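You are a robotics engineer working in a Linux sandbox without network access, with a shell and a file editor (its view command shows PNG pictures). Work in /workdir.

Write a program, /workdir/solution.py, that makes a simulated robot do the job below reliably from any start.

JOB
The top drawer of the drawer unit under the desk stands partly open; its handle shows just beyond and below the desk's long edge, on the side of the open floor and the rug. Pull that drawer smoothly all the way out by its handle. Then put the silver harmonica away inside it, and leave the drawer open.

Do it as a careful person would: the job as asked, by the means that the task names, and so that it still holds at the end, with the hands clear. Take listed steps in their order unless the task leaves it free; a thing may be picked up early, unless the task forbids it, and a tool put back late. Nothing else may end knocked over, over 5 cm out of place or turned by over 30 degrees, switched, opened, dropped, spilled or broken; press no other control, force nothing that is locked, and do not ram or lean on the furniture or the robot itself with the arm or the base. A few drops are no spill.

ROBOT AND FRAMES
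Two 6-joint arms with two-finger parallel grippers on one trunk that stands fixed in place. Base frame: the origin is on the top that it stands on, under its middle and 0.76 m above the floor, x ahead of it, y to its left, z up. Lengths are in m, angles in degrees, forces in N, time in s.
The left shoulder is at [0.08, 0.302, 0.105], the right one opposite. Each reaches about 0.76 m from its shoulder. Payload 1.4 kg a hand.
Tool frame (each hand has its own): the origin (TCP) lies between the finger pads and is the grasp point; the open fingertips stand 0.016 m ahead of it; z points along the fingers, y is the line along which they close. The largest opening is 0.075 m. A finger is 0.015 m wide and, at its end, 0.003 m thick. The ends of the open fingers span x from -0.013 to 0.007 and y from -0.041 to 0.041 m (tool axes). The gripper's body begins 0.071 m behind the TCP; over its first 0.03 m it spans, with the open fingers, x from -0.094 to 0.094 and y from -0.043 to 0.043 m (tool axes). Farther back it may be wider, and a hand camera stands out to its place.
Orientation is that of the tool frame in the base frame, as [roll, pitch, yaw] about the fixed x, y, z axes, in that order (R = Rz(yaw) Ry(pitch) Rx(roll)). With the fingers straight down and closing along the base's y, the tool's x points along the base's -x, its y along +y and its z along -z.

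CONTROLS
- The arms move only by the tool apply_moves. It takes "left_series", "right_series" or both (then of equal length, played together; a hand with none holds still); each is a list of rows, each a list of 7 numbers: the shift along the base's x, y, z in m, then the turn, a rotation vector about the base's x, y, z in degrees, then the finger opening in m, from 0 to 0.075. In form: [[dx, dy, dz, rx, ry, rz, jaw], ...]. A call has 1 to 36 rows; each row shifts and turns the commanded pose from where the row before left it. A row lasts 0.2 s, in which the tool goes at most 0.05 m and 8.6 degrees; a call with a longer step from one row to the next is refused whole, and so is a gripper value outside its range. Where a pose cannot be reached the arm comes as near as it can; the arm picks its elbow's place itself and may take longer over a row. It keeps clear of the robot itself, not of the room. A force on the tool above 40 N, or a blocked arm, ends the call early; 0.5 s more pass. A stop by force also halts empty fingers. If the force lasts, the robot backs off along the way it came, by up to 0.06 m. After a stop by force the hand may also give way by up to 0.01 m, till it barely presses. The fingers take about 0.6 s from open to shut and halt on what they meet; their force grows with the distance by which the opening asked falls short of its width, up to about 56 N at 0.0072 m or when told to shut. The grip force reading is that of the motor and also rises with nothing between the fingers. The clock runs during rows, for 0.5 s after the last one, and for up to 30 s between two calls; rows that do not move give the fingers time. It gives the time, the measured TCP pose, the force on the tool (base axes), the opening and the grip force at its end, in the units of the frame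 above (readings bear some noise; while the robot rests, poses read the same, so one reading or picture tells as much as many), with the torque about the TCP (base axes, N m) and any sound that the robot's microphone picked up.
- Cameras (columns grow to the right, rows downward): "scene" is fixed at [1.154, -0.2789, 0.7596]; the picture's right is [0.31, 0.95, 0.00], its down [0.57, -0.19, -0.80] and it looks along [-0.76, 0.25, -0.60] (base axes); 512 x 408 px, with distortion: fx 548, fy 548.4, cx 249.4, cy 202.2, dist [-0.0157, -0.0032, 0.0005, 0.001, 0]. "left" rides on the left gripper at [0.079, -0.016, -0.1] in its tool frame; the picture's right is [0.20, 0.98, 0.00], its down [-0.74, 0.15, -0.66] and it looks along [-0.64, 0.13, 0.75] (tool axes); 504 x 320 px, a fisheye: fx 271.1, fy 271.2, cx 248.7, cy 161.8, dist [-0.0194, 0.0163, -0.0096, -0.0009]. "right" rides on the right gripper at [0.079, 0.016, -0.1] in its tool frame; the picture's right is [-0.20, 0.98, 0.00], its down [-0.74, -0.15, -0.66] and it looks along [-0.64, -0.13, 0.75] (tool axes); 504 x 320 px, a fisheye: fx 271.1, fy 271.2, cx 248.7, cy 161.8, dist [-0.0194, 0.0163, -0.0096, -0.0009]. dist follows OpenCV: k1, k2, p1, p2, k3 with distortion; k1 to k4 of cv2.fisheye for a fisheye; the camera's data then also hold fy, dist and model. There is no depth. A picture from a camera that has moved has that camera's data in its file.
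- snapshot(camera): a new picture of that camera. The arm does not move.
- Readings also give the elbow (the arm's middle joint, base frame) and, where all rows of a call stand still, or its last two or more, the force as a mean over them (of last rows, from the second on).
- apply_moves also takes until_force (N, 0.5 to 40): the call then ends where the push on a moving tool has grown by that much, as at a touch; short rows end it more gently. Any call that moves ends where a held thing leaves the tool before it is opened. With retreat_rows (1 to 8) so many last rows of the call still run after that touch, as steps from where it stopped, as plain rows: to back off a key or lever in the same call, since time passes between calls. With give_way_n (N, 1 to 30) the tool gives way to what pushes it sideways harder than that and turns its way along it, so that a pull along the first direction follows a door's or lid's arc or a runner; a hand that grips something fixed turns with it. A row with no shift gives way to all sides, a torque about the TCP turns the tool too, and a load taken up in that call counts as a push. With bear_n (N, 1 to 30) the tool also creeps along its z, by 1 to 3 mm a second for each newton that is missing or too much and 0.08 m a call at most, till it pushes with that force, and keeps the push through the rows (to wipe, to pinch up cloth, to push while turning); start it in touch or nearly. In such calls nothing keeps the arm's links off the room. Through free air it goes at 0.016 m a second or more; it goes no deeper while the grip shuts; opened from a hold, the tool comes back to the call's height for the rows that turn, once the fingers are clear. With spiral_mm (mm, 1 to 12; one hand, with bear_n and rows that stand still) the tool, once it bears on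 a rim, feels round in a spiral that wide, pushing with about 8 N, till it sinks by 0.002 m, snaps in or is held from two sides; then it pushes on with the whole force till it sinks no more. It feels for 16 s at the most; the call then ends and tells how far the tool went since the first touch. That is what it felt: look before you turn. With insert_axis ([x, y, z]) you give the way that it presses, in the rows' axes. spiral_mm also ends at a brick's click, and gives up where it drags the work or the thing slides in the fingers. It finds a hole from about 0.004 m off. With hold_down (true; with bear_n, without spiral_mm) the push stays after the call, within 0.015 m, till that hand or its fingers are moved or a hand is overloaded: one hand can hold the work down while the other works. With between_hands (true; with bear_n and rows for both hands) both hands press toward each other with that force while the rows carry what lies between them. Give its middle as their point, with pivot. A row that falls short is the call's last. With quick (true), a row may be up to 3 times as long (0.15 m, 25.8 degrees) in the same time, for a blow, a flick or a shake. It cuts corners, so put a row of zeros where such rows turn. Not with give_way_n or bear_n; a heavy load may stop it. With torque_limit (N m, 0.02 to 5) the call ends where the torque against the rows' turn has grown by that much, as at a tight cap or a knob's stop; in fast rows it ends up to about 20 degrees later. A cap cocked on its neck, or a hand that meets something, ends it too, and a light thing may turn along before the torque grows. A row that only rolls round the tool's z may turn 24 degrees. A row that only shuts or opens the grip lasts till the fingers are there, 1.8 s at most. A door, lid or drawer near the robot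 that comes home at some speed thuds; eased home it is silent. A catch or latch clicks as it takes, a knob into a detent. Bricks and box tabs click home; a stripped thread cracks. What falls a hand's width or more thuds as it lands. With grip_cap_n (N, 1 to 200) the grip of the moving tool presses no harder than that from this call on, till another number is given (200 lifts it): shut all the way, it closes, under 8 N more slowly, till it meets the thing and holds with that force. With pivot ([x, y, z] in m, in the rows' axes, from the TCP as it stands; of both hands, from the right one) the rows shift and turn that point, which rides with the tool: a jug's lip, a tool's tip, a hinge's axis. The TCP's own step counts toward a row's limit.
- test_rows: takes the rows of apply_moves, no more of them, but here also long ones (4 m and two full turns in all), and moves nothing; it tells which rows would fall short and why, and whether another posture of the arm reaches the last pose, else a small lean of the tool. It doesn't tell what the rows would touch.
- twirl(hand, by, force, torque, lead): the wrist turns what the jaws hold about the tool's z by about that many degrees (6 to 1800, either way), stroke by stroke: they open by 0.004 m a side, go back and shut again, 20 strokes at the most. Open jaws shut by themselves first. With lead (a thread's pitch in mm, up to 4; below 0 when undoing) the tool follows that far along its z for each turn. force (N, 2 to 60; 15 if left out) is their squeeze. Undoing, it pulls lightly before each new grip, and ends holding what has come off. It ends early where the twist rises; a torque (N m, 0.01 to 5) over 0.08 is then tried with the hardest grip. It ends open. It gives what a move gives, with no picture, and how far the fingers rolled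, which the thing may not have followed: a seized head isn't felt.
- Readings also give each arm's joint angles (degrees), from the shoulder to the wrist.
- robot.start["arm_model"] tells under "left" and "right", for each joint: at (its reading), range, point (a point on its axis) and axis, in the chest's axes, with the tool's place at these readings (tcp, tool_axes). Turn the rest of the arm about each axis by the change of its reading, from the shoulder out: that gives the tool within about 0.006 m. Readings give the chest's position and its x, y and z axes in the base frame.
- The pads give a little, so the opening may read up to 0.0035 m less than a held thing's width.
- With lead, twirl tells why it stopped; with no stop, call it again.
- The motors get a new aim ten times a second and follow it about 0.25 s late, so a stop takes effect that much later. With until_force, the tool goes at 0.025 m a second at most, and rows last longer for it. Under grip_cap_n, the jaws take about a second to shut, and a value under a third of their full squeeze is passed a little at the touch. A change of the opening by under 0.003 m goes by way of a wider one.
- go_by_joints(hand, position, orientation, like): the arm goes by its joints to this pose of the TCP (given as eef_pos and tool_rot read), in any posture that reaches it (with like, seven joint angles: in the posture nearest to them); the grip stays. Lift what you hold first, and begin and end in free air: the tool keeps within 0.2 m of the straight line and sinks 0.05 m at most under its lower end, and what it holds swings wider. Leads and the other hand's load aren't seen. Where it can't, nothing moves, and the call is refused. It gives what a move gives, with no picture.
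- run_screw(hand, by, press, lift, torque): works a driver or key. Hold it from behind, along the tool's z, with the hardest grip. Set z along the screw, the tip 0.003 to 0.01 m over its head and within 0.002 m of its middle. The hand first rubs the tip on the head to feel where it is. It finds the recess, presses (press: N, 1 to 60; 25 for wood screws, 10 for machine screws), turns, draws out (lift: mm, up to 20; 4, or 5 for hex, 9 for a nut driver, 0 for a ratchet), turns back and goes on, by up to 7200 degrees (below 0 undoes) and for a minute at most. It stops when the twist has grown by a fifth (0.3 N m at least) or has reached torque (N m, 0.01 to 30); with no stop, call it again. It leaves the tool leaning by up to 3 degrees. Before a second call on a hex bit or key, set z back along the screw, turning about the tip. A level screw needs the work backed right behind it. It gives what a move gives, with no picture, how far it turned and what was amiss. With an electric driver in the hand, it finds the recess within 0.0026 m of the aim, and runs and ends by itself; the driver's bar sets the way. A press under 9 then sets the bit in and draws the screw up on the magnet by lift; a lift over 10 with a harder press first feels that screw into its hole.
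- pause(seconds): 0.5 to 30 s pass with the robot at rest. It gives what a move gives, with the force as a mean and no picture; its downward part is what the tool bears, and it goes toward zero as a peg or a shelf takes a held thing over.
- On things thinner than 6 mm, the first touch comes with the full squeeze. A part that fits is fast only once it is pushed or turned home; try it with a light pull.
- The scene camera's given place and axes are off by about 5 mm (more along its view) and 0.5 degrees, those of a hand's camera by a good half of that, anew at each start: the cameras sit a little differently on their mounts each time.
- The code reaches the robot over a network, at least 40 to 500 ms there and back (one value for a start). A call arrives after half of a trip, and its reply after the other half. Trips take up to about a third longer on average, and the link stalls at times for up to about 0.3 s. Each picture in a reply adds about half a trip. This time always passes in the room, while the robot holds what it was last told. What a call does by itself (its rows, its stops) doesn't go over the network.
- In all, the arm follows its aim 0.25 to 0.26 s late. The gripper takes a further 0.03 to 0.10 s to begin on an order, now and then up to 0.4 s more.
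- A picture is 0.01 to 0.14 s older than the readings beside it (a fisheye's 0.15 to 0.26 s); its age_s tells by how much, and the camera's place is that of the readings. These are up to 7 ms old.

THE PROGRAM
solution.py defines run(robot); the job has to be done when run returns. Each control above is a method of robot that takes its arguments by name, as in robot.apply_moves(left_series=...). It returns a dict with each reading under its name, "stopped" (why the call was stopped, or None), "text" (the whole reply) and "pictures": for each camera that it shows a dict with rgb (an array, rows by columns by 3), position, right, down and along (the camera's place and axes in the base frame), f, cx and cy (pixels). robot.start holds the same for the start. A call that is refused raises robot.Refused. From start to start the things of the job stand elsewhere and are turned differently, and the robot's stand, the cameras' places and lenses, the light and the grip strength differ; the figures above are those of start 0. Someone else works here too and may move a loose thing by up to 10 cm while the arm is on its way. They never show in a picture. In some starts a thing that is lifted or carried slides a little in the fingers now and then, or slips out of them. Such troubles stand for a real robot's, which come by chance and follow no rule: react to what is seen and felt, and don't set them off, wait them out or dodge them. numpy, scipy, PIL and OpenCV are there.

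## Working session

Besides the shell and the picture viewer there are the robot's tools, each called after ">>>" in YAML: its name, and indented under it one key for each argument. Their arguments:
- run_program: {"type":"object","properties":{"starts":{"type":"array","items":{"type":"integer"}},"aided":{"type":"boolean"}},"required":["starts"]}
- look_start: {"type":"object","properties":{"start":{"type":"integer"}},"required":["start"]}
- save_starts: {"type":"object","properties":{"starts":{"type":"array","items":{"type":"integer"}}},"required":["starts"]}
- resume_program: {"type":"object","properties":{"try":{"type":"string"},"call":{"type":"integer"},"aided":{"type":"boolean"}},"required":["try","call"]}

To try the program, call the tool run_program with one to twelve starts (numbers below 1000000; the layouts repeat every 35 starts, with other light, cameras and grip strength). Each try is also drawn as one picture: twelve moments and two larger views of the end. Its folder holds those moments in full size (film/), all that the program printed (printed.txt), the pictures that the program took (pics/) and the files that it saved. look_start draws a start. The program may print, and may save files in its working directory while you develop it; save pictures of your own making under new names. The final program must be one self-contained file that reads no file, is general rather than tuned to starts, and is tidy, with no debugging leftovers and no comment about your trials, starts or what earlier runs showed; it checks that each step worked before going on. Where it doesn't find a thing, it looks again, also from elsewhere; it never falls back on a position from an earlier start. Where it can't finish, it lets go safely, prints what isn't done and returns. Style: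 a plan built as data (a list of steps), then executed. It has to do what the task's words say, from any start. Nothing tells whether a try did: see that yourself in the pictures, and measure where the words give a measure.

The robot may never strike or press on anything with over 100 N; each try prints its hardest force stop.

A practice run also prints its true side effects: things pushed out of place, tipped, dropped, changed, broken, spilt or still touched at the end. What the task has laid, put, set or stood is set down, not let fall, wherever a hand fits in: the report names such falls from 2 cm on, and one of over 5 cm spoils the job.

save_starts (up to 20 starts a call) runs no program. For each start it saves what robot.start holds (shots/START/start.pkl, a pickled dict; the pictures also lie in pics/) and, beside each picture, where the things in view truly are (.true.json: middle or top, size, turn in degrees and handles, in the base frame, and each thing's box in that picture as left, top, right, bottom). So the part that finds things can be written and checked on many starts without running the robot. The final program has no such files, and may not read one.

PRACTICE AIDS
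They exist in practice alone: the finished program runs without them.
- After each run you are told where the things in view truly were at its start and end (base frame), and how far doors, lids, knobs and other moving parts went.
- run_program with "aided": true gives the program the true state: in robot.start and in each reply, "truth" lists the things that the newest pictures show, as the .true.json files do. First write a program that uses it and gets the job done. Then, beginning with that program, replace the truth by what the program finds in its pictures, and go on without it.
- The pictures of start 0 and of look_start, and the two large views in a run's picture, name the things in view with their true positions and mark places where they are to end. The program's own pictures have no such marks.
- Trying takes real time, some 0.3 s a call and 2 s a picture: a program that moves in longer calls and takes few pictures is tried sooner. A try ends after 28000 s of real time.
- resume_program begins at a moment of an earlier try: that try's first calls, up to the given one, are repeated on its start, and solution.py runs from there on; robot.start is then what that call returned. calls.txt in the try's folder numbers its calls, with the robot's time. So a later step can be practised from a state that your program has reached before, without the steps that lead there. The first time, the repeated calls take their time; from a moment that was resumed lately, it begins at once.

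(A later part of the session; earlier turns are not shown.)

```bash
cd /workdir; ls; ls dev dev/src; cat dev/mk.sh; cat dev/src/00_head.py dev/src/10_geom.py dev/src/20_arm.py
```

```text
__pycache__
dev
pics
runs
shots
solution.py
start0
dev:
aided1.py
base.py
cam.py
devrun.py
e1.py
e2.py
e3.py
e4.py
kin.py
lib.py
lib2.py
mk.sh
sheet0.png
sheet1.png
sheet2.png
sheet3.png
sheet4.png
src
summ.py
t1.py
t10.py
t11.py
t12.py
t13.py
t14.py
t15.py
t16.py
t17.py
t18.py
t19.py
t2.py
t20.py
t21.py
t22.py
t23.py
t24.py
t3.py
t4.py
t5.py
t6.py
t7.py
t8.py
t9.py
tile.py
v.png

dev/src:
00_head.py
10_geom.py
20_arm.py
30_motion.py
40_camera.py
50_see.py
70_job.py
cd /workdir; (cat dev/src/*.py; for f in "$@"; do cat dev/$f; done) > solution.py; python3 -m py_compile solution.py
"""Pull the top drawer all the way out by its handle, then put the harmonica away in it.

The scene camera gives rough places and the left hand's camera exact ones. The left arm does the
work; the right one only makes room. Lengths are in m, angles in degrees, forces in N.
"""
from collections import namedtuple

import cv2
import numpy as np
from scipy import ndimage
from scipy.optimize import least_squares, minimize
from scipy.sparse import coo_matrix
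from scipy.sparse.csgraph import dijkstra
from scipy.spatial.transform import Rotation as Rot

# The harmonica: length, width, height.
HARMONICA = np.array([0.102, 0.028, 0.021])

# The drawer, measured from the middle of its handle's bar. It slides along the base's x.
BAR_RADIUS, BAR_HALF, POST_Y = 0.006, 0.083, 0.064
FRONT_X, FRONT_THICK, FRONT_HALF, FRONT_TOP, FRONT_BOTTOM = -0.037, 0.016, 0.205, 0.055, -0.040
INSIDE_X, INSIDE_HALF, FLOOR_Z = -0.068, 0.165, -0.026
HANDLE_Z = -0.244                       # in the base frame
DESK_EDGE_X = -0.15                     # the desk's edge is no nearer to the handle before the pull
CLUTTER_HEIGHT = 0.06                   # allowed for whatever else stands on the desk near the trunk


class Trouble(Exception):
    """A step did not work."""


# ---------------------------------------------------------------- geometry

X, Y, Z = np.eye(3)
DOWN = np.diag([-1.0, 1.0, -1.0])       # fingers straight down, closing along the base's y


def turn(axis, degrees):
    """Rotation matrices about a unit axis; the angle may be an array."""
    angle, cross = np.radians(degrees)[..., None, None], np.cross(np.eye(3), axis)
    return np.eye(3) + np.sin(angle) * cross + (1 - np.cos(angle)) * (cross @ cross)


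def tool_axes(yaw, lean=0.0, side=0.0):
    """Fingers down, turned by yaw, leaning about the closing line and then sideways."""
    return turn(Z, yaw) @ turn(Y, lean) @ turn(X, side) @ DOWN


def rotation_between(a, b):
    """Rotation vector in degrees (base axes) that takes orientation a to b."""
    return Rot.from_matrix(b @ np.swapaxes(a, -1, -2)).as_rotvec(degrees=True)


def direction(yaw):
    return np.array([np.cos(np.radians(yaw)), np.sin(np.radians(yaw)), 0.0])


def to_segment(points, a, b):
    d = b - a
    t = np.clip(((points - a) * d).sum(-1) / (d * d).sum(-1), 0, 1)
    return np.linalg.norm(points - a - t[..., None] * d, axis=-1)


def to_column(points, centre, radius, top):
    """Distance to an upright cylinder that stands on the desk."""
    out = np.hypot(points[..., 0] - centre[0], points[..., 1] - centre[1]) - radius
    up = points[..., 2] - top
    return np.hypot(np.maximum(out, 0), np.maximum(up, 0)) + np.minimum(np.maximum(out, up), 0)


def to_box(points, low, high):
    d = np.maximum(np.asarray(low) - points, points - np.asarray(high))
    return np.linalg.norm(np.maximum(d, 0), axis=-1) + np.minimum(d.max(-1), 0)


# ---------------------------------------------------------------- the arm's model

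TRUNK_FOOT = [(0.053, 0.052), (0.040, 0.095), (0.026, 0.125)]       # columns: radius, top
MAST = (np.array([0.008, 0.0, 0.1]), np.array([-0.23, 0.0, 0.7]), 0.018)      # ends and radius
ARM_FOOT = np.array([0.037, 0.107, 0.06])       # half sizes of the box that the arm keeps out of, round its foot
ARM_FOOT_SLACK = 0.004                          # that box is mostly air
FINGER_BALL = 0.0125                            # balls up to this size belong to the fingers


def hand_balls(jaw):
    """Balls (x, y, z, radius in the tool frame) that cover the fingers, the gripper and its camera."""
    finger = [(0.002, 0.002, 0.012, 0.004), (-0.008, 0.002, 0.012, 0.004), (0.001, 0.003, 0.0, 0.006),
              (-0.016, 0.003, 0.0, 0.006), (0.0, 0.005, -0.018, 0.009), (-0.027, 0.005, -0.018, 0.009)]
    finger += [(x, 0.009, -0.038, 0.012) for x in (0.0, -0.022, -0.043)]
    finger += [(x, 0.012, -0.062, 0.015) for x in (0.0, -0.027, -0.054, -0.081)]
    balls = [(x, side * (y + jaw / 2), z, r) for x, y, z, r in finger for side in (-1, 1)]
    balls += [(x, y, -0.083, 0.018) for x in (-0.014, -0.046, -0.078) for y in (-0.04, 0.0, 0.04)]
    balls += [(-0.044, 0.0, z, 0.031) for z in (-0.11, -0.14, -0.17)] + [(-0.08, 0.0, -0.11, 0.02)]
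    balls += [(0.0, -0.005, -0.122, 0.013), (0.03, -0.009, -0.118, 0.013), (0.06, -0.013, -0.114, 0.013),
              (0.088, -0.018, -0.111, 0.021)]
    return np.array(balls)


class Arm:
    """Kinematics of one arm for whole arrays of postures."""
    JOINTS = [0, 1, 3, 4, 5, 6]

    def __init__(self, start, hand):
        model, chest = start['arm_model'][hand], np.array(start['chest position'])
        self.at = np.array(model['at'])[self.JOINTS]
        self.low, self.high = np.array(model['range'])[self.JOINTS].T
        self.points = np.array(model['point'])[self.JOINTS] + chest
        axes = np.array(model['axis'])[self.JOINTS]
        self.axes = axes / np.linalg.norm(axes, axis=1, keepdims=True)
        self.tcp = np.array(model['tcp']) + chest
        self.tool = Rot.from_matrix(np.array(model['tool_axes']).T).as_matrix()

    def forward(self, q):
        """TCP, tool axes, joint points and joint axes."""
        q = np.asarray(q, float)
        R, t = np.broadcast_to(np.eye(3), q.shape[:-1] + (3, 3)), np.zeros(q.shape[:-1] + (3,))
        points, axes = [], []
        for i, (point, axis) in enumerate(zip(self.points, self.axes)):
            points.append(R @ point + t)
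            axes.append(R @ axis)
            R = R @ turn(axis, q[..., i] - self.at[i])
            t = points[-1] - R @ point
        return R @ self.tcp + t, R @ self.tool, np.stack(points, -2), np.stack(axes, -2)

    def seed(self, p, R):
        """A posture with the arm turned towards the wrist and the hand rolled about right."""
        def heading(v):
            return np.degrees(np.arctan2(v[..., 1], v[..., 0]))
        wrist = p + R @ (self.tool.T @ (self.points[5] - self.tcp))
        towards = heading(wrist - self.points[0])
        q = np.tile([0.0, 30.0, 110.0, 40.0, 90.0, 0.0], p.shape[:-1] + (1,))
        q[..., 0] = towards * self.axes[0, 2]
        q[..., 5] = ((heading(R[..., 1]) - 90 - towards + 180) % 360 - 180) * np.sign(self.axes[5, 2])
        return np.clip(q, self.low, self.high)

    def inverse(self, p, R, near=None):
        """Postures for tool poses, and which of them are reached."""
        p = np.asarray(p, float)
        q = self.seed(p, R) if near is None else np.broadcast_to(near, p.shape[:-1] + (6,)).astype(float)
        for _ in range(25):
            tcp, tool, points, axes = self.forward(q)
            miss = np.concatenate([p - tcp, 0.2 * np.radians(rotation_between(tool, R))], -1)
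            J = np.concatenate([np.cross(axes, tcp[..., None, :] - points), 0.2 * axes], -1)
            step = np.degrees(np.linalg.solve(J @ np.swapaxes(J, -1, -2) + 2e-5 * np.eye(6), J @ miss[..., None])[..., 0])
            if np.abs(step).max() < 0.01:
                break
            q = q + step * np.minimum(1, 25 / (np.abs(step).max(-1, keepdims=True) + 1e-9))
        reached = (np.linalg.norm(miss, axis=-1) < 5e-4) & (self.margin(q) > 0)
        return q, reached

    def margin(self, q):
        """Degrees to the nearest joint limit."""
        return np.minimum(q - self.low, self.high - q).min(-1)

    def balls(self, q, local):
        """Centres and radii of the hand's balls and the wrist's, with the joint points and axes."""
        tcp, tool, points, axes = self.forward(q)
        hand = tcp[..., None, :] + local[:, :3] @ np.swapaxes(tool, -1, -2)
        pitch, motor, across = points[..., 3, :], points[..., 4, :], axes[..., 3, :]
        out = axes[..., 4, :] * np.sign(self.axes[4] @ (self.points[4] - self.points[3]))
        wrist = np.stack([motor + 0.008 * out, motor + 0.034 * out, (motor + pitch) / 2 + 0.02 * out,
                          pitch + 0.014 * across, pitch - 0.014 * across], -2)
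        radii = np.r_[local[:, 3], 0.035, 0.036, 0.03, 0.037, 0.037]
        return np.concatenate([hand, wrist], -2), radii, points, axes

    def clearance(self, q, local, room, at_work=False):
        """Least gap to the robot's own body and to the room. At work the fingers may reach the surface."""
        centres, radii, points, axes = self.balls(q, local)
        shoulder, elbow, across = points[..., 1:2, :], points[..., 2:3, :], axes[..., 1:2, :]
        foot = self.points[0] * [1, 1, 0]
        gaps = [to_column(centres, (0, 0), r, top) for r, top in TRUNK_FOOT]
        gaps += [to_segment(centres, *MAST[:2]) - MAST[2],
                 to_segment(centres, shoulder - 0.014 * across, shoulder + 0.014 * across) - 0.043,
                 to_segment(centres, shoulder, elbow) - 0.03,
                 to_box(centres, foot - ARM_FOOT, foot + ARM_FOOT) + ARM_FOOT_SLACK,
                 room.distance(centres, surfaces=(radii > FINGER_BALL) | (not at_work))]
        return (np.min(gaps, 0) - radii).min(-1)
```

```bash
cd /workdir; cat dev/src/30_motion.py dev/src/40_camera.py
```

```text
# ---------------------------------------------------------------- moving a hand

class Hand:
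    """One arm of the robot. Free moves start from the measured pose, so errors do not add up."""

    def __init__(self, robot, side):
        self.robot, self.side, self.reading = robot, side, robot.start
        self.arm = Arm(robot.start, side)
        self.jaw = min(self.width, 0.075)

    @property
    def position(self):
        return np.array(self.reading[self.side + '_eef_pos'])

    @property
    def axes(self):
        return Rot.from_euler('xyz', self.reading[self.side + '_tool_rot'], degrees=True).as_matrix()

    @property
    def posture(self):
        return np.array(self.reading[self.side + '_joint angles'])[Arm.JOINTS]

    @property
    def width(self):
        return self.reading[self.side + '_grip_width']

    def rows(self, positions, axes):
        """Rows that lead through a list of poses."""
        steps = np.c_[np.diff(positions, axis=0), rotation_between(axes[:-1], axes[1:])]
        return np.c_[steps, np.full(len(steps), self.jaw)]

    def batches(self, rows):
        return [{self.side + '_series': part.tolist()} for part in np.array_split(rows, -(-len(rows) // 36))]

    def play(self, rows, **options):
        """Runs rows; tells why they were stopped, or None."""
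        for batch in self.batches(rows):
            self.reading = self.robot.apply_moves(**batch, **options)
            if self.reading['stopped']:
                return self.reading['stopped']
        return None

    def line(self, shift, spin, step):
        """Rows for a straight move that starts and ends gently."""
        shift, spin = np.asarray(shift, float), np.asarray(spin, float)
        share = eased(max(np.linalg.norm(shift) / step, np.linalg.norm(spin) / min(7.0, 300 * step)))
        return np.c_[np.diff(share)[:, None] * np.r_[shift, spin], np.full(len(share) - 1, self.jaw)]

    def shift(self, shift, spin=(0, 0, 0), step=0.015, **options):
        """Moves the commanded pose by this much, whatever the hand bears against."""
        return self.play(self.line(shift, spin, step), **options)

    def move(self, position, axes=None, step=0.015):
        """Goes straight to a pose through free air."""
        axes = self.axes if axes is None else axes
        for _ in range(3):
            stopped = self.shift(position - self.position, rotation_between(self.axes, axes), step)
            if stopped:
                raise Trouble(f'the {self.side} arm was stopped ({stopped})')
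            if np.linalg.norm(position - self.position) < 0.005:
                return
        if np.linalg.norm(position - self.position) > 0.012:
            raise Trouble(f'the {self.side} arm did not get to where it should')

    def set_jaw(self, width, force=None):
        self.jaw = width
        self.play(np.array([[0, 0, 0, 0, 0, 0, width]] * 3), **({'grip_cap_n': force} if force else {}))

    def look(self):
        return Camera(self.robot.snapshot(camera=self.side)['pictures'][self.side])

    def route_rows(self, route, step):
        """Rows along a chain of postures."""
        fine = np.vstack([np.linspace(a, b, 40, endpoint=False) for a, b in zip(route, route[1:])] + [route[-1]])
        tcp, tool, _, _ = self.arm.forward(fine)
        effort = np.maximum(np.linalg.norm(np.diff(tcp, axis=0), axis=1) / step,
                            np.linalg.norm(rotation_between(tool[:-1], tool[1:]), axis=1) / min(7.0, 300 * step))
        done = np.r_[0, np.cumsum(effort + 1e-9)]
        at = eased(done[-1]) * done[-1]
        tcp, tool, _, _ = self.arm.forward(np.stack([np.interp(at, done, joint) for joint in fine.T], -1))
        return self.rows(tcp, tool)

    def allows(self, rows):
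        """Whether the robot's own check lets the arm follow these rows."""
        if len(rows) > 36:
            groups = np.array_split(rows, 36)
            spins = [Rot.from_rotvec(group[:, 3:6], degrees=True) for group in groups]
            rows = np.array([[*group[:, :3].sum(0), *chained(spin).as_rotvec(degrees=True), group[-1, 6]]
                             for group, spin in zip(groups, spins)])
        return 'fall short' not in self.robot.test_rows(**self.batches(rows)[0])['text']

    def travel(self, position, axes, room, balls=None, posture=None, step=0.02):
        """Goes to a pose round the robot's body and what is known of the room."""
        if posture is None:
            posture, reached = self.arm.inverse(position, axes)
            if not reached:
                raise Trouble('a pose is out of reach')
        balls = hand_balls(self.jaw) if balls is None else balls
        for route in routes(self.arm, self.posture, posture, balls, room):
            rows = self.route_rows(route, step)
            if self.allows(rows):
                stopped = self.play(rows)
                if stopped:
                    raise Trouble(f'the {self.side} arm was stopped ({stopped})')
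                if np.linalg.norm(position - self.position) > 0.005:
                    self.move(position, axes)
                return
        raise Trouble('there is no clear way for the arm')


def eased(rows):
    """Shares of a move after each row: soft start, the full rate in the middle, soft end."""
    count = int(np.ceil(rows)) + 2
    rate = np.minimum(1, np.minimum(np.arange(count) + 1, count - np.arange(count)) / 3)
    return np.r_[0, np.cumsum(rate)] / rate.sum() if count > 4 else np.linspace(0, 1, count + 1)


def chained(turns):
    total = Rot.identity()
    for one in turns:
        total = one * total
    return total


# ---------------------------------------------------------------- planning

class Room:
    """What the left arm has to keep clear of."""
    CELL, CORNER, SIZE = 0.004, np.array([-0.32, -0.2]), (140, 190)

    def __init__(self):
        self.desk_edge, self.handle = np.inf, None
        self.set_clutter(np.zeros(self.SIZE, bool))

    def put_drawer(self, handle):
        self.desk_edge, self.handle = min(self.desk_edge, handle[0] + DESK_EDGE_X), np.array(handle)

    def depth(self, point):
        """How far below the desk's top the surface under a point lies."""
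        return 0.0 if point[0] < self.desk_edge else -self.handle[2]

    @classmethod
    def cells(cls):
        return cls.CORNER + cls.CELL * np.moveaxis(np.indices(cls.SIZE), 0, -1)

    def set_clutter(self, taken):
        taken = taken.copy()
        taken[0] = taken[:, 0] = taken[:, -1] = True
        self.clutter = ndimage.distance_transform_edt(~taken) * self.CELL

    def distance(self, points, surfaces):
        furniture = to_box(points, (-2, -2, -0.05), (self.desk_edge, 2, 0.0))
        if self.handle is not None:
            drawer = self.handle + (-1, -FRONT_HALF, -1), self.handle + (0, FRONT_HALF, FRONT_TOP)
            furniture = np.minimum(furniture, to_box(points, *drawer))
        cell = np.clip(np.rint((points[..., :2] - self.CORNER) / self.CELL).astype(int), 0, np.array(self.SIZE) - 1)
        clutter = np.hypot(self.clutter[cell[..., 0], cell[..., 1]], np.maximum(points[..., 2] - CLUTTER_HEIGHT, 0))
        return np.minimum(np.where(surfaces, furniture, 1.0), clutter)


def routes(arm, start, goal, balls, room):
    """Chains of postures from start to goal: the direct one if it is roomy, then those of random road maps."""
    wanted = 0.022
    least = min(0.008, arm.clearance(np.array([start, goal]), balls, room).min() - 0.003)
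    scale = np.array([1, 1, 1, 0.8, 0.7, 0.45])

    def cost(a, b, checks):
        q = a[:, None] + np.linspace(0, 1, checks)[:, None] * (b - a)[:, None]
        gap = arm.clearance(q, balls, room)
        tcp, tool, _, _ = arm.forward(q)
        burden = (np.maximum(wanted - gap, 0) / 0.004) ** 2 + 3 * (1 + tool[..., 2, 2]) + 5 * np.maximum(tcp[..., 2], 0)
        length = np.linalg.norm((b - a) * scale, axis=1) + 1e-3
        return np.where(gap.min(1) > least, length * (1 + burden.mean(1)), np.inf), gap.min(1)

    def cheapest(nodes, i, j, checks):
        """Cheapest chain from the first node to the last over the edges i-j."""
        parts = np.array_split(np.arange(len(i)), 1 + len(i) * checks // 8000)
        weights = np.concatenate([cost(nodes[i[part]], nodes[j[part]], checks)[0] for part in parts])
        free = np.isfinite(weights)
        graph = coo_matrix((weights[free] + 1, (i[free], j[free])), (len(nodes),) * 2)
        before = dijkstra(graph, False, len(nodes) - 1, return_predecessors=True)[1]
        chain = [0]
        while before[chain[-1]] >= 0:
            chain.append(before[chain[-1]])
        return nodes[chain] if len(chain) > 1 else None

    if cost(start[None], goal[None], 60)[1][0] > wanted:
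        yield [start, goal]
    rng = np.random.default_rng(0)
    spread = np.array([10, 8, 8, 10, 12, 22])
    for _ in range(4):
        along = np.clip(rng.uniform(-0.3, 1.3, (2500, 1)), 0, 1)
        nodes = start + along * (goal - start) + rng.normal(0, spread, (2500, 6)) * rng.uniform(0.4, 2, (2500, 1))
        nodes = nodes[arm.margin(nodes) > 3]
        nodes = np.vstack([start, nodes[arm.clearance(nodes, balls, room) > least + 0.005][:600], goal])
        near = np.argsort(np.linalg.norm((nodes[:, None] - nodes) * scale, axis=-1), axis=1)[:, 1:11]
        pairs = np.unique(np.sort(np.c_[np.repeat(np.arange(len(nodes)), near.shape[1]), near.ravel()], axis=1), axis=0)
        chain = cheapest(nodes, *pairs.T, 8)
        if chain is not None:
            chain = np.vstack([np.linspace(a, b, 2, endpoint=False) for a, b in zip(chain, chain[1:])] + [goal])
            chain = cheapest(chain, *np.triu_indices(len(chain), 1), 40)
        if chain is not None:
            yield list(chain)


# A way to take the harmonica: turned half round or not, askew, leaning, tipped sideways, off its
# middle; and the way back from it, as a lean from straight up.
Grasp = namedtuple('Grasp', 'flip skew lean side offset back')
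Lie = namedtuple('Lie', 'place yaw')        # the middle of the harmonica's underside, and the heading of its length
HOVER = 0.06
TIP_HEIGHT = 0.003


def grasp_pose(grasp, lie):
    """TCP and tool axes for a grasp, whose fields may be arrays."""
    axes = tool_axes(lie.yaw + grasp.flip + grasp.skew, grasp.lean, grasp.side)
    between_tips = lie.place + np.multiply.outer(grasp.offset, direction(lie.yaw))
    tcp = between_tips - axes @ np.array([-0.003, 0, 0.012])
    lowest = (axes[..., 2, :] @ np.array([[0.007, 0, 0.016], [-0.013, 0, 0.016]]).T).min(-1)
    tcp[..., 2] = lie.place[2] + TIP_HEIGHT - lowest
    return tcp, axes


def way_back(grasp, lie):
    return -tool_axes(lie.yaw + grasp.flip + grasp.skew, grasp.back)[..., 2]


def opening(grasp):
    return 0.058 + 0.0005 * np.abs(grasp.skew)


def awkwardness(grasp):
    return (grasp.skew / 9) ** 2 + (grasp.side / 7) ** 2 + (grasp.lean / 28) ** 2 + (grasp.offset / 0.016) ** 2


def grasp_gaps(arm, grasp, lie, room, balls):
    """Least clearance on the way down for each grasp (negative where it is out of reach), and the upper postures."""
    tcp, axes = grasp_pose(grasp, lie)
    gap, q = np.full(len(tcp), np.inf), None
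    for height in (0, HOVER / 2, HOVER):
        q, reached = arm.inverse(tcp + height * way_back(grasp, lie), axes, q)
        usable = reached & (arm.margin(q) > 3) & (q[:, 2] > 25)
        gap = np.minimum(gap, np.where(usable, arm.clearance(q, balls, room, at_work=True), -1))
    return gap, q


def grasp_cost(grasp, gap):
    return awkwardness(grasp) + np.where(gap > 0.004, (np.maximum(0.026 - gap, 0) / 0.0045) ** 2, np.inf)


def ranked_grasps(arm, lie, room, present=None, count=8):
    """The best grasps; the present one is kept unless another is clearly better."""
    table = np.reshape(np.meshgrid((0, 180), (-32, -24, -16, -8, 0, 8, 16, 24, 32), (-35, -24, -12, 0, 12, 22, 32),
                                   (-7, 0, 7), (-0.03, -0.02, -0.01, 0, 0.01, 0.02, 0.03), 0), (6, -1))
    q, reached = arm.inverse(*grasp_pose(Grasp(*table), lie))
    table, q = table[:, reached], q[reached]
    rough = grasp_cost(Grasp(*table), arm.clearance(q, hand_balls(0.06), room, at_work=True))
    table = np.repeat(table[:, np.argsort(rough)[:120]], 3, axis=1)
    table[5] = table[2] / 2 + np.tile((0, -20, 20), table.shape[1] // 3)
    if present is not None:
        table = np.c_[table, present]
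    costs = np.full(table.shape[1], np.inf)
    for skew in np.unique(np.abs(table[1])):
        some = np.abs(table[1]) == skew
        grasps = Grasp(*table[:, some])
        gap, _ = grasp_gaps(arm, grasps, lie, room, hand_balls(opening(grasps)[0]))
        costs[some] = grasp_cost(grasps, gap) + (grasps.back / 40) ** 2
    if present is not None:
        costs[-1] = 0.8 * costs[-1] - 3
    return [Grasp(*table[:, i]) for i in np.argsort(costs)[:count] if np.isfinite(costs[i])]


# ---------------------------------------------------------------- cameras

class Camera:
    """A picture with the place and lens that took it."""

    def __init__(self, picture):
        self.rgb = picture['rgb']
        self.position = np.array(picture['position'], float)
        self.axes = Rot.from_matrix(np.array([picture[k] for k in ('right', 'down', 'along')], float).T).as_matrix()
        self.focal = np.array([picture['f'], picture.get('fy', picture['f'])])
        self.centre = np.array([picture['cx'], picture['cy']])
        self.dist = np.array(picture['dist'], float)
        self.fisheye = picture['model'] == 'fisheye'

    def project(self, points):
        x, y, z = np.moveaxis((np.asarray(points, float) - self.position) @ self.axes, -1, 0)
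        k = self.dist
        if self.fisheye:
            r = np.hypot(x, y) + 1e-12
            angle = np.minimum(np.arctan2(r, z), 1.3)
            gain = angle * np.polyval([*k[::-1], 1], angle ** 2) / r
            u, v = x * gain, y * gain
        else:
            x, y = np.clip(np.array([x, y]) / np.maximum(z, 1e-3), -1.2, 1.2)
            rr = x * x + y * y
            gain = 1 + rr * (k[0] + rr * (k[1] + rr * k[4]))
            u = x * gain + 2 * k[2] * x * y + k[3] * (rr + 2 * x * x)
            v = y * gain + k[2] * (rr + 2 * y * y) + 2 * k[3] * x * y
        return np.stack([u, v], -1) * self.focal + self.centre

    def sample(self, image, points):
        """The image's values at these places, NaN outside the picture."""
        uv = self.project(points)
        return ndimage.map_coordinates(image, [uv[..., 1], uv[..., 0]], order=1, cval=np.nan)


    def cover(self, bodies, margin=0):
        """The pixels that convex bodies, each given by its corners, take up."""
        mask = np.zeros(self.rgb.shape[:2], np.uint8)
        for corners in bodies:
            hull = cv2.convexHull(np.rint(self.project(corners)).astype(np.int32))
            cv2.fillConvexPoly(mask, hull, 1)
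        return ndimage.distance_transform_edt(mask == 0) <= margin if mask.any() else mask > 0

    def colours(self):
        return np.moveaxis(cv2.GaussianBlur(self.rgb.astype(np.float32), (0, 0), 0.8) + 6, -1, 0)


def lattice(*axes):
    """All combinations of the values given for each coordinate."""
    return np.stack(np.meshgrid(*axes, indexing='ij'), -1).reshape(-1, len(axes)).astype(float)


def rod(a, b, radius):
    """Corners round a cylinder."""
    u, v = np.linalg.svd([np.subtract(b, a)])[2][1:]
    angles = np.linspace(0, 2 * np.pi, 16, endpoint=False)[:, None]
    rim = radius * (np.cos(angles) * u + np.sin(angles) * v)
    return np.vstack([a + rim, b + rim])


def fixed_bodies(arm):
    """The trunk and what holds an arm to the desk."""
    foot = arm.points[0] * [1, 1, 0]
    bodies = [rod(0 * Z, top * Z, radius) for radius, top in TRUNK_FOOT] + [rod(*MAST)]
    return bodies + [foot + lattice((-0.036, 0.036), (-0.1, 0.1), 0), rod(foot, foot + 0.07 * Z, 0.034)]


def finger_bodies(hand):
    """The fingers and the gripper's front."""
    bodies = [lattice((-0.094, 0.012), (-0.06, 0, 0.06), (-0.1, -0.071))]
    for side in (-1, 1):
        tip = lattice((-0.013, 0.007), (0, 0.003), 0.016)
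        root = lattice((-0.094, -0.04, 0.012), (0, 0.028), -0.071)
        bodies.append((np.vstack([tip, root]) + hand.width / 2 * Y) * [1, side, 1])
    return [hand.position + body @ hand.axes.T for body in bodies]


def arm_bodies(hand):
    """The links and the gripper, seen from afar."""
    joints = hand.arm.forward(hand.posture)[2]
    ends = [joints[0] * [1, 1, 0.8], *joints[1:5], hand.position - hand.axes @ (0.044, 0, 0.09)]
    return [rod(a - 0.1 * (b - a), b + 0.1 * (b - a), 0.046) for a, b in zip(ends, ends[1:])] + finger_bodies(hand)
```

```bash
cd /workdir; cat dev/src/50_see.py dev/src/70_job.py
```

```text
# ---------------------------------------------------------------- finding things

# Evidence for a thing: a feature image is read at groups of points that ride with the thing, and
# each group's mean counts with a weight. A point may have twins, whose readings `join` makes one.
Cue = namedtuple('Cue', 'feature points weight join', defaults=[None])


def evidence(camera, cues, poses, least_seen):
    """The weighted evidence for poses (x, y, z, yaw). A group counts in full once that share of it is in view."""
    turned = np.swapaxes(turn(Z, poses[:, 3]), 1, 2)
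    total = np.zeros(len(poses))
    for cue in cues:
        values = camera.sample(cue.feature, poses[:, None, :3] + cue.points.reshape(-1, 3) @ turned)
        if cue.join:
            values = cue.join(*np.split(values, 2, axis=1))
        total += cue.weight * np.nansum(values, 1) / np.maximum(np.isfinite(values).sum(1), least_seen * values.shape[1])
    return total


def best_pose(score, poses, steps):
    """The best of a coarse set of poses, refined in x, y and yaw, and its score."""
    values = np.concatenate([score(part) for part in np.array_split(poses, 1 + len(poses) // 2000)])
    poses = poses[np.argsort(-values)[:10]]
    around = lattice((-1, 0, 1), (-1, 0, 1), 0, (-1, 0, 1)) * (steps[0], steps[1], 0, steps[2])
    for scale in (0.6, 0.6, 0.3, 0.3, 0.15, 0.15):
        trials = poses[:, None] + scale * around
        values = score(trials.reshape(-1, 4)).reshape(len(poses), -1)
        poses = trials[np.arange(len(poses)), values.argmax(1)]
    return poses[values.max(1).argmax()], values.max()


def span(middle, half, step):
    return middle + step * np.arange(-round(half / step), round(half / step) + 1)


def mirrored(points):
    return np.vstack([points, points * [1, -1, 1]])


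def silvery(camera):
    """1 for bare metal and the drawer's pale inside, 0 for the wooden floor and dark things."""
    red, _, blue = camera.colours()
    floor = np.percentile((blue / red)[red > np.median(red)], 12)
    return np.clip((blue - 1.12 * floor * red) / (1 - floor) / np.percentile(red, 75) / 0.6, 0, 1)


def locate_handle(camera, hidden, near=None):
    """The middle of the top drawer's bar, anywhere in front of the desk or near a place; None if it is not seen."""
    silver = np.where(hidden, np.nan, silvery(camera))
    along, ends, post = span(0, 0.075, 0.006), (0.072, 0.076, 0.08), (-0.022, -0.018, -0.014)
    bar = [Cue(silver, lattice((-0.003, 0, 0.003), along, 0), 1.0),
           Cue(silver, lattice((0.012, 0.018), along, 0), -0.5),
           Cue(silver, lattice((-0.019, -0.013), span(0, 0.048, 0.006), 0), -0.7),
           Cue(silver, mirrored(lattice(0, ends, 0)), 0.2),
           Cue(silver, mirrored(lattice((-0.002, 0.002), (0.087, 0.092, 0.1), 0)), -0.3),
           Cue(silver, mirrored(lattice(post, POST_Y + np.array([-0.002, 0.002]), 0)), 0.2),
           Cue(silver, mirrored(lattice(post, POST_Y + np.array([-0.01, 0.01]), 0)), -0.2)]
    drawer = [Cue(silver, lattice((-0.13, -0.1, -0.075), span(0, 0.14, 0.035), 0.04), 0.6),
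              Cue(silver, lattice(FRONT_X, span(0, 0.18, 0.03), (0.025, 0.04)), -0.6)]
    if near is None:
        poses = lattice(span(0.45, 0.25, 0.006), span(0.17, 0.3, 0.015), HANDLE_Z, 0)
    else:
        poses = lattice(span(near[0], 0.036, 0.003), span(near[1], 0.036, 0.006), HANDLE_Z, (-5, 0, 5))
    pose, score = best_pose(lambda trials: evidence(camera, bar + drawer, trials, 0.3), poses, (0.004, 0.008, 3))
    SCORES.append((score, evidence(camera, bar, pose[None], 0.3)[0], pose))
    return pose[:3] if score > 0.8 else None


def greyish(camera, surface, hidden):
    """1 for what is grey or olive on the reddish wood of the desk, whose colour is read at the given points."""
    red, green, blue = np.log(camera.colours())
    warm, yellow = red - green, green - blue
    warm -= np.nanmedian(camera.sample(np.where(hidden, np.nan, warm), surface))
    yellow -= np.nanmedian(camera.sample(np.where(hidden, np.nan, yellow), surface))
    grey = np.clip((0.7 * np.minimum(yellow, 0.02) - warm - 0.03) / 0.07, 0, 1)
    return grey * ~ndimage.binary_dilation(0.7 * yellow - warm > 0.42, iterations=3)


def outline(beyond, z):
    """Points round the harmonica, so far outside its long sides and its ends."""
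    length, width = HARMONICA[:2] / 2
    return np.vstack([mirrored(lattice(span(0, 0.044, 0.008), width + beyond, z)),
                      lattice((-length - beyond, length + beyond), span(0, 0.008, 0.004), z)])


def locate_harmonica(camera, hidden, grey, places, yaws):
    top = HARMONICA[2] - 0.003
    grey = np.where(hidden, np.nan, grey)
    light = np.where(hidden, np.nan, np.log(camera.colours().mean(0)))
    cues = [Cue(grey, lattice(span(0, 0.045, 0.009), (-0.009, 0, 0.009), top), 1.0),
            Cue(grey, lattice(span(0, 0.045, 0.015), (-0.009, 0.009), 0.003), 0.3),
            Cue(grey, np.stack([outline(0.006, top), outline(0.006, 0)]), -0.8, np.fmin),
            Cue(grey, np.stack([outline(0.015, top), outline(0.015, 0)]), -0.5, np.fmin),
            Cue(light, np.stack([outline(-0.003, top), outline(0.003, top)]), 1.0, step),
            Cue(light, np.stack([outline(0.011, 0), outline(0.017, 0)]), -0.5, step)]
    poses = np.c_[np.repeat(places, len(yaws), 0), np.tile(yaws, len(places))]
    pose, score = best_pose(lambda trials: evidence(camera, cues, trials, 0.8), poses, (0.005, 0.005, 8))
    SCORES.append((score, [round(evidence(camera, [c], pose[None], 0.8)[0],2) for c in cues], pose))
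    return Lie(pose[:3], pose[3]), score


def step(a, b):
    return np.tanh(np.abs(a - b) / 0.5)


def align(camera, grey, arm):
    """Takes out the scene camera's pointing error at the robot's own fixed parts."""
    parts = camera.cover(fixed_bodies(arm))
    near = camera.cover([lattice((-0.06, 0.13), (-0.08, 0.28), (0, 0.05))])
    pattern = np.where(parts, 1.0, -1.0 * ndimage.binary_dilation(parts, iterations=4)) * near
    fit = cv2.matchTemplate(np.pad(grey - 0.5, 14).astype(np.float32), pattern.astype(np.float32), cv2.TM_CCORR)
    camera.centre = camera.centre + cv2.minMaxLoc(fit)[3] - 14
SCORES=[]

# ---------------------------------------------------------------- the job

ASIDE = np.array([0.25, 0.5, 0.13])     # here the left hand hides nothing from the scene camera
BAR_DEPTH = 0.005                       # the bar is gripped this far ahead of the TCP
GRIP_TILTS, HOOK_TILT, HOOK_JAW = (-8.0, 5.0), 10.0, 0.07
FIRM_LAG = 0.024                        # with its command this far ahead, the hand pulls harder than the runners hold


def pulling_axes(tilt):
    """Fingers down and closing along x, their tips tilted away from the robot."""
    return turn(Y, -tilt) @ tool_axes(90.0)


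class Job:
    def __init__(self, robot):
        self.robot = robot
        self.left, self.right = Hand(robot, 'left'), Hand(robot, 'right')
        self.room = Room()
        self.drawer_out = self.carrying = self.stowed = False
        self.harmonica = self.grasp = self.spot = None

    def scene(self):
        return Camera(self.robot.snapshot(camera='scene')['pictures']['scene'])

    def step_aside(self):
        self.left.travel(ASIDE, tool_axes(50.0), self.room, step=0.035)

    def make_room(self):
        """Takes the right hand to its own side."""
        own_side = self.right.arm.points[0] * [1, 1, 0] + (0.32, 0, 0.14)
        if self.right.position[1] > own_side[1] + 0.06:
            self.right.move(own_side, DOWN, step=0.03)

    # ------------------------------------------------------------ the drawer

    def find_handle(self):
        self.room.put_drawer(self.see_handle())

    def hold_on_bar(self):
        """The place on the bar, well between the posts, that lets the arm reach farthest."""
        return self.room.handle + Y * np.clip(self.left.arm.points[0, 1] - 0.044 - self.room.handle[1], -0.028, 0.028)

    def reach(self, start, tilt):
        """How far along x the hand can go from start with the elbow still bent."""
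        way = np.arange(0.0, 0.45, 0.002)
        q, reached = self.left.arm.inverse(start + way[:, None] * X, pulling_axes(np.full(len(way), tilt)))
        return way[reached & (q[:, 2] > 30)].max(initial=0.0)

    def beyond_grip(self):
        return self.drawer_out or self.reach(self.hold_on_bar(), GRIP_TILTS[1]) < 0.06

    def grip_handle(self):
        hand, axes = self.left, pulling_axes(GRIP_TILTS[0])
        hand.set_jaw(0.034)
        hand.travel(self.hold_on_bar() - 0.11 * axes[:, 2], axes, self.room, step=0.03)
        for distance in (0.06, 0.03):
            self.room.handle = self.see_handle_close()
            hand.move(self.hold_on_bar() - distance * axes[:, 2], axes, step=0.012)
        self.room.handle = self.see_handle_close()
        if hand.shift(self.hold_on_bar() - BAR_DEPTH * axes[:, 2] - hand.position, step=0.005, until_force=14):
            raise Trouble('the fingers met something on the way to the handle')
        hand.set_jaw(0.0, force=22)
        if not 0.007 < hand.width < 0.02:
            raise Trouble('the fingers did not close on the handle')

    def draw(self, tilt, end_tilt):
        """One slow, even pull as far as the arm reaches or the drawer gives; then the pull is taken away.

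        Tells how far the hand got and whether the drawer held it back."""
        hand, start = self.left, self.left.position
        way = self.reach(start, end_tilt)
        stopped = hand.shift(way * X, (tilt - end_tilt) * Y, max(0.005, way / 32), until_force=15)
        got = hand.position[0] - start[0]
        self.note('draw', start, way, got, stopped and stopped[:30], hand.reading['left_tool_rot'], hand.reading['left_wrist_force'])
        if not stopped:
            hand.shift(-0.8 * max(way - got, 0) * X, step=0.006)
        return got, bool(stopped) or way - got > FIRM_LAG

    def pull_drawer(self):
        hand, before = self.left, self.left.position[0]
        self.draw(*GRIP_TILTS)
        if hand.width < 0.007:
            raise Trouble('the handle slipped out of the fingers')
        self.room.handle[0] += hand.position[0] - before
        hand.set_jaw(0.022)
        hand.shift(0.09 * Z, step=0.012)

    def hook_handle(self):
        """The grip may end short of the stop; the outer finger of the open hand, behind the bar, reaches farther."""
        hand, axes = self.left, pulling_axes(HOOK_TILT)
        outer_tip = axes @ (-0.003, -HOOK_JAW / 2, 0.016)
        inner_tip = axes @ (-0.003, HOOK_JAW / 2, 0.016)

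        def hook(height):
            return self.hold_on_bar() + (FRONT_X / 2 - outer_tip[0], 0, height - inner_tip[2])
        hand.travel(hook(0.085), axes, self.room)
        hand.set_jaw(HOOK_JAW)
        self.room.handle = self.see_handle_close()
        hand.move(hook(0.06), axes, step=0.01)
        self.room.handle = self.see_handle_close()
        hand.move(hook(0.02), axes, step=0.008)
        self.room.handle = self.see_handle_close()
        self.touch_down(hook(FLOOR_Z), 0.002)
        if hand.position[2] > hook(FLOOR_Z + 0.016)[2]:
            raise Trouble('the finger did not get behind the handle')
        hand.shift(0.005 * Z)
        hand.look()

    def ease_to_stop(self):
        hand = self.left
        for _ in range(4):
            got, held_back = self.draw(HOOK_TILT, HOOK_TILT)
            if got < 0.005:
                break
        self.room.handle[0] = hand.position[0] + HOOK_JAW / 2 + 0.005 + BAR_RADIUS
        hand.look()
        hand.shift(-0.009 * X, step=0.005)
        hand.shift(0.11 * Z, step=0.012)
        hand.look()
        if got >= 0.005 or not held_back:
            raise Trouble("the drawer's stop was not felt")
        self.drawer_out = True

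    # ------------------------------------------------------------ the harmonica

    def find_harmonica(self):
        self.step_aside()
        self.harmonica = self.see_harmonica()
        self.spot = self.room.handle + (-0.235, 0.075, FLOOR_Z)

    def hover(self):
        """Goes over the harmonica, ready for the best grasp, and follows it until it lies where it is expected."""
        hand, self.grasp = self.left, None
        for _ in range(5):
            for grasp in ranked_grasps(hand.arm, self.harmonica, self.room, self.grasp):
                tcp, axes = grasp_pose(grasp, self.harmonica)
                back = HOVER * way_back(grasp, self.harmonica)
                if abs(opening(grasp) - hand.jaw) > 0.002:
                    hand.set_jaw(opening(grasp))
                hand.travel(tcp + back, axes, self.room)
                self.note('grasp', np.array(grasp))
                if hand.allows(hand.line(-back, (0, 0, 0), 0.01)):
                    break
            else:
                raise Trouble('the harmonica cannot be reached where it lies')
            self.grasp = grasp
            if self.look_again() < 0.008:
                return
        raise Trouble('the harmonica does not stay in one place')

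    def look_again(self):
        """Updates the harmonica's pose from the hand's camera; tells how far its ends are from where they were."""
        old, seen = self.harmonica, self.see_harmonica_close()
        twist = (seen.yaw - old.yaw + 90) % 180 - 90
        self.harmonica = Lie(seen.place, old.yaw + twist)
        return np.linalg.norm(seen.place - old.place) + abs(np.radians(twist)) * HARMONICA[0] / 2

    def touch_down(self, target, beyond):
        """Lowers the hand to a target and up to so much beyond, until it touches; then takes the push away."""
        hand = self.left
        goal = target - beyond * Z
        stopped = hand.shift(goal - hand.position, step=0.004, until_force=8)
        self.note('touch', bool(stopped), hand.position - target, hand.reading['left_wrist_force'])
        if not stopped:
            hand.shift(max(hand.position[2] - goal[2], 0) * Z, step=0.004)
        return stopped

    def pick(self):
        hand = self.left
        tcp, axes = grasp_pose(self.grasp, self.harmonica)
        back = way_back(self.grasp, self.harmonica)
        hand.move(tcp + 0.034 * back, axes, step=0.008)
        if self.look_again() > 0.012:
            raise Trouble('the harmonica has moved')
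        tcp, axes = grasp_pose(self.grasp, self.harmonica)
        hand.move(tcp + 0.034 * back, axes, step=0.008)
        self.touch_down(tcp, 0.009)
        if hand.position[2] > tcp[2] + 0.016:
            raise Trouble('the fingers came down on something')
        hand.shift(0.002 * Z)
        hand.look()
        hand.set_jaw(0.0, force=35)
        self.note('width', hand.width, hand.position - tcp)
        hand.look()
        self.carrying = True
        hand.shift(0.045 * back, step=0.008)
        self.note('width', hand.width)
        hand.look()
        if not self.holding():
            raise Trouble('the harmonica is not in the fingers')
        self.grasp = self.grasp._replace(skew=0.0, side=0.0)

    def holding(self):
        return self.carrying and 0.016 < self.left.width < 0.045

    def loaded_balls(self):
        """The hand's balls and those of the harmonica in it."""
        tcp, axes = grasp_pose(self.grasp, Lie(np.zeros(3), 0.0))
        along = np.linspace(-0.04, 0.04, 5)[:, None] * X + HARMONICA[2] / 2 * Z
        return np.vstack([hand_balls(HARMONICA[1]), np.c_[(along - tcp) @ axes, np.full(5, 0.012)]])

    def carry(self):
        hand = self.left
        poses = [grasp_pose(self.grasp, Lie(self.spot, yaw)) for yaw in np.arange(0.0, 360, 10)]
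        tcp, axes = (np.array(part) for part in zip(*poses))
        q, reached = hand.arm.inverse(tcp, axes)
        high, reached_high = hand.arm.inverse(tcp * [1, 1, 0] + 0.06 * Z, axes)
        cost = np.where(reached & reached_high, np.abs(high - hand.posture)[:, 5] + 5 * np.maximum(20 - hand.arm.margin(q), 0), np.inf)
        best = np.argmin(cost)
        self.down = tcp[best], axes[best]
        hand.travel(tcp[best] * [1, 1, 0] + 0.06 * Z, axes[best], self.room, self.loaded_balls(), step=0.015)
        self.note('width', hand.width)
        hand.move(tcp[best] + 0.1 * Z, axes[best], step=0.02)
        hand.look()
        if not self.holding():
            raise Trouble('the harmonica slipped out of the fingers')

    def set_down(self):
        hand, (tcp, axes) = self.left, self.down
        hand.move(tcp + 0.03 * Z, axes, step=0.015)
        self.note('width', hand.width)
        self.touch_down(tcp, 0.012)
        hand.set_jaw(0.05)
        self.carrying = False
        hand.shift(0.06 * Z)
        hand.look()
        hand.shift(0.07 * Z)
        hand.look()
        self.stowed = True

    def check(self):
        self.step_aside()
        self.scene()

    # ------------------------------------------------------------ after a trouble

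    def get_clear(self):
        """Lets go of anything but the harmonica and rises into free air."""
        hand = self.left
        if not self.holding():
            self.carrying = False
            if hand.jaw == 0:
                hand.set_jaw(hand.width + 0.012)
        height = -self.room.depth(hand.position) + 0.1
        if hand.position[2] < height:
            hand.shift((height - hand.position[2]) * Z, step=0.01)

    def give_up(self):
        pass


Step = namedtuple('Step', 'aim action needless')


def drawer_out(job):
    return job.drawer_out


def in_hand(job):
    return job.holding() or job.stowed


def stowed(job):
    return job.stowed


def never(job):
    return False


PLAN = [
    Step('move the right arm out of the way', Job.make_room, never),
    Step("find the top drawer's handle", Job.find_handle, drawer_out),
    Step('grip the handle', Job.grip_handle, Job.beyond_grip),
    Step('pull the drawer out', Job.pull_drawer, Job.beyond_grip),
    Step('hook a finger behind the handle', Job.hook_handle, drawer_out),
    Step('ease the drawer against its stop', Job.ease_to_stop, drawer_out),
    Step('find the harmonica', Job.find_harmonica, in_hand),
    Step('reach over the harmonica', Job.hover, in_hand),
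    Step('pick the harmonica up', Job.pick, in_hand),
    Step('carry the harmonica into the drawer', Job.carry, stowed),
    Step('set the harmonica down', Job.set_down, stowed),
    Step('take the hand away and check the result', Job.check, never),
]
```

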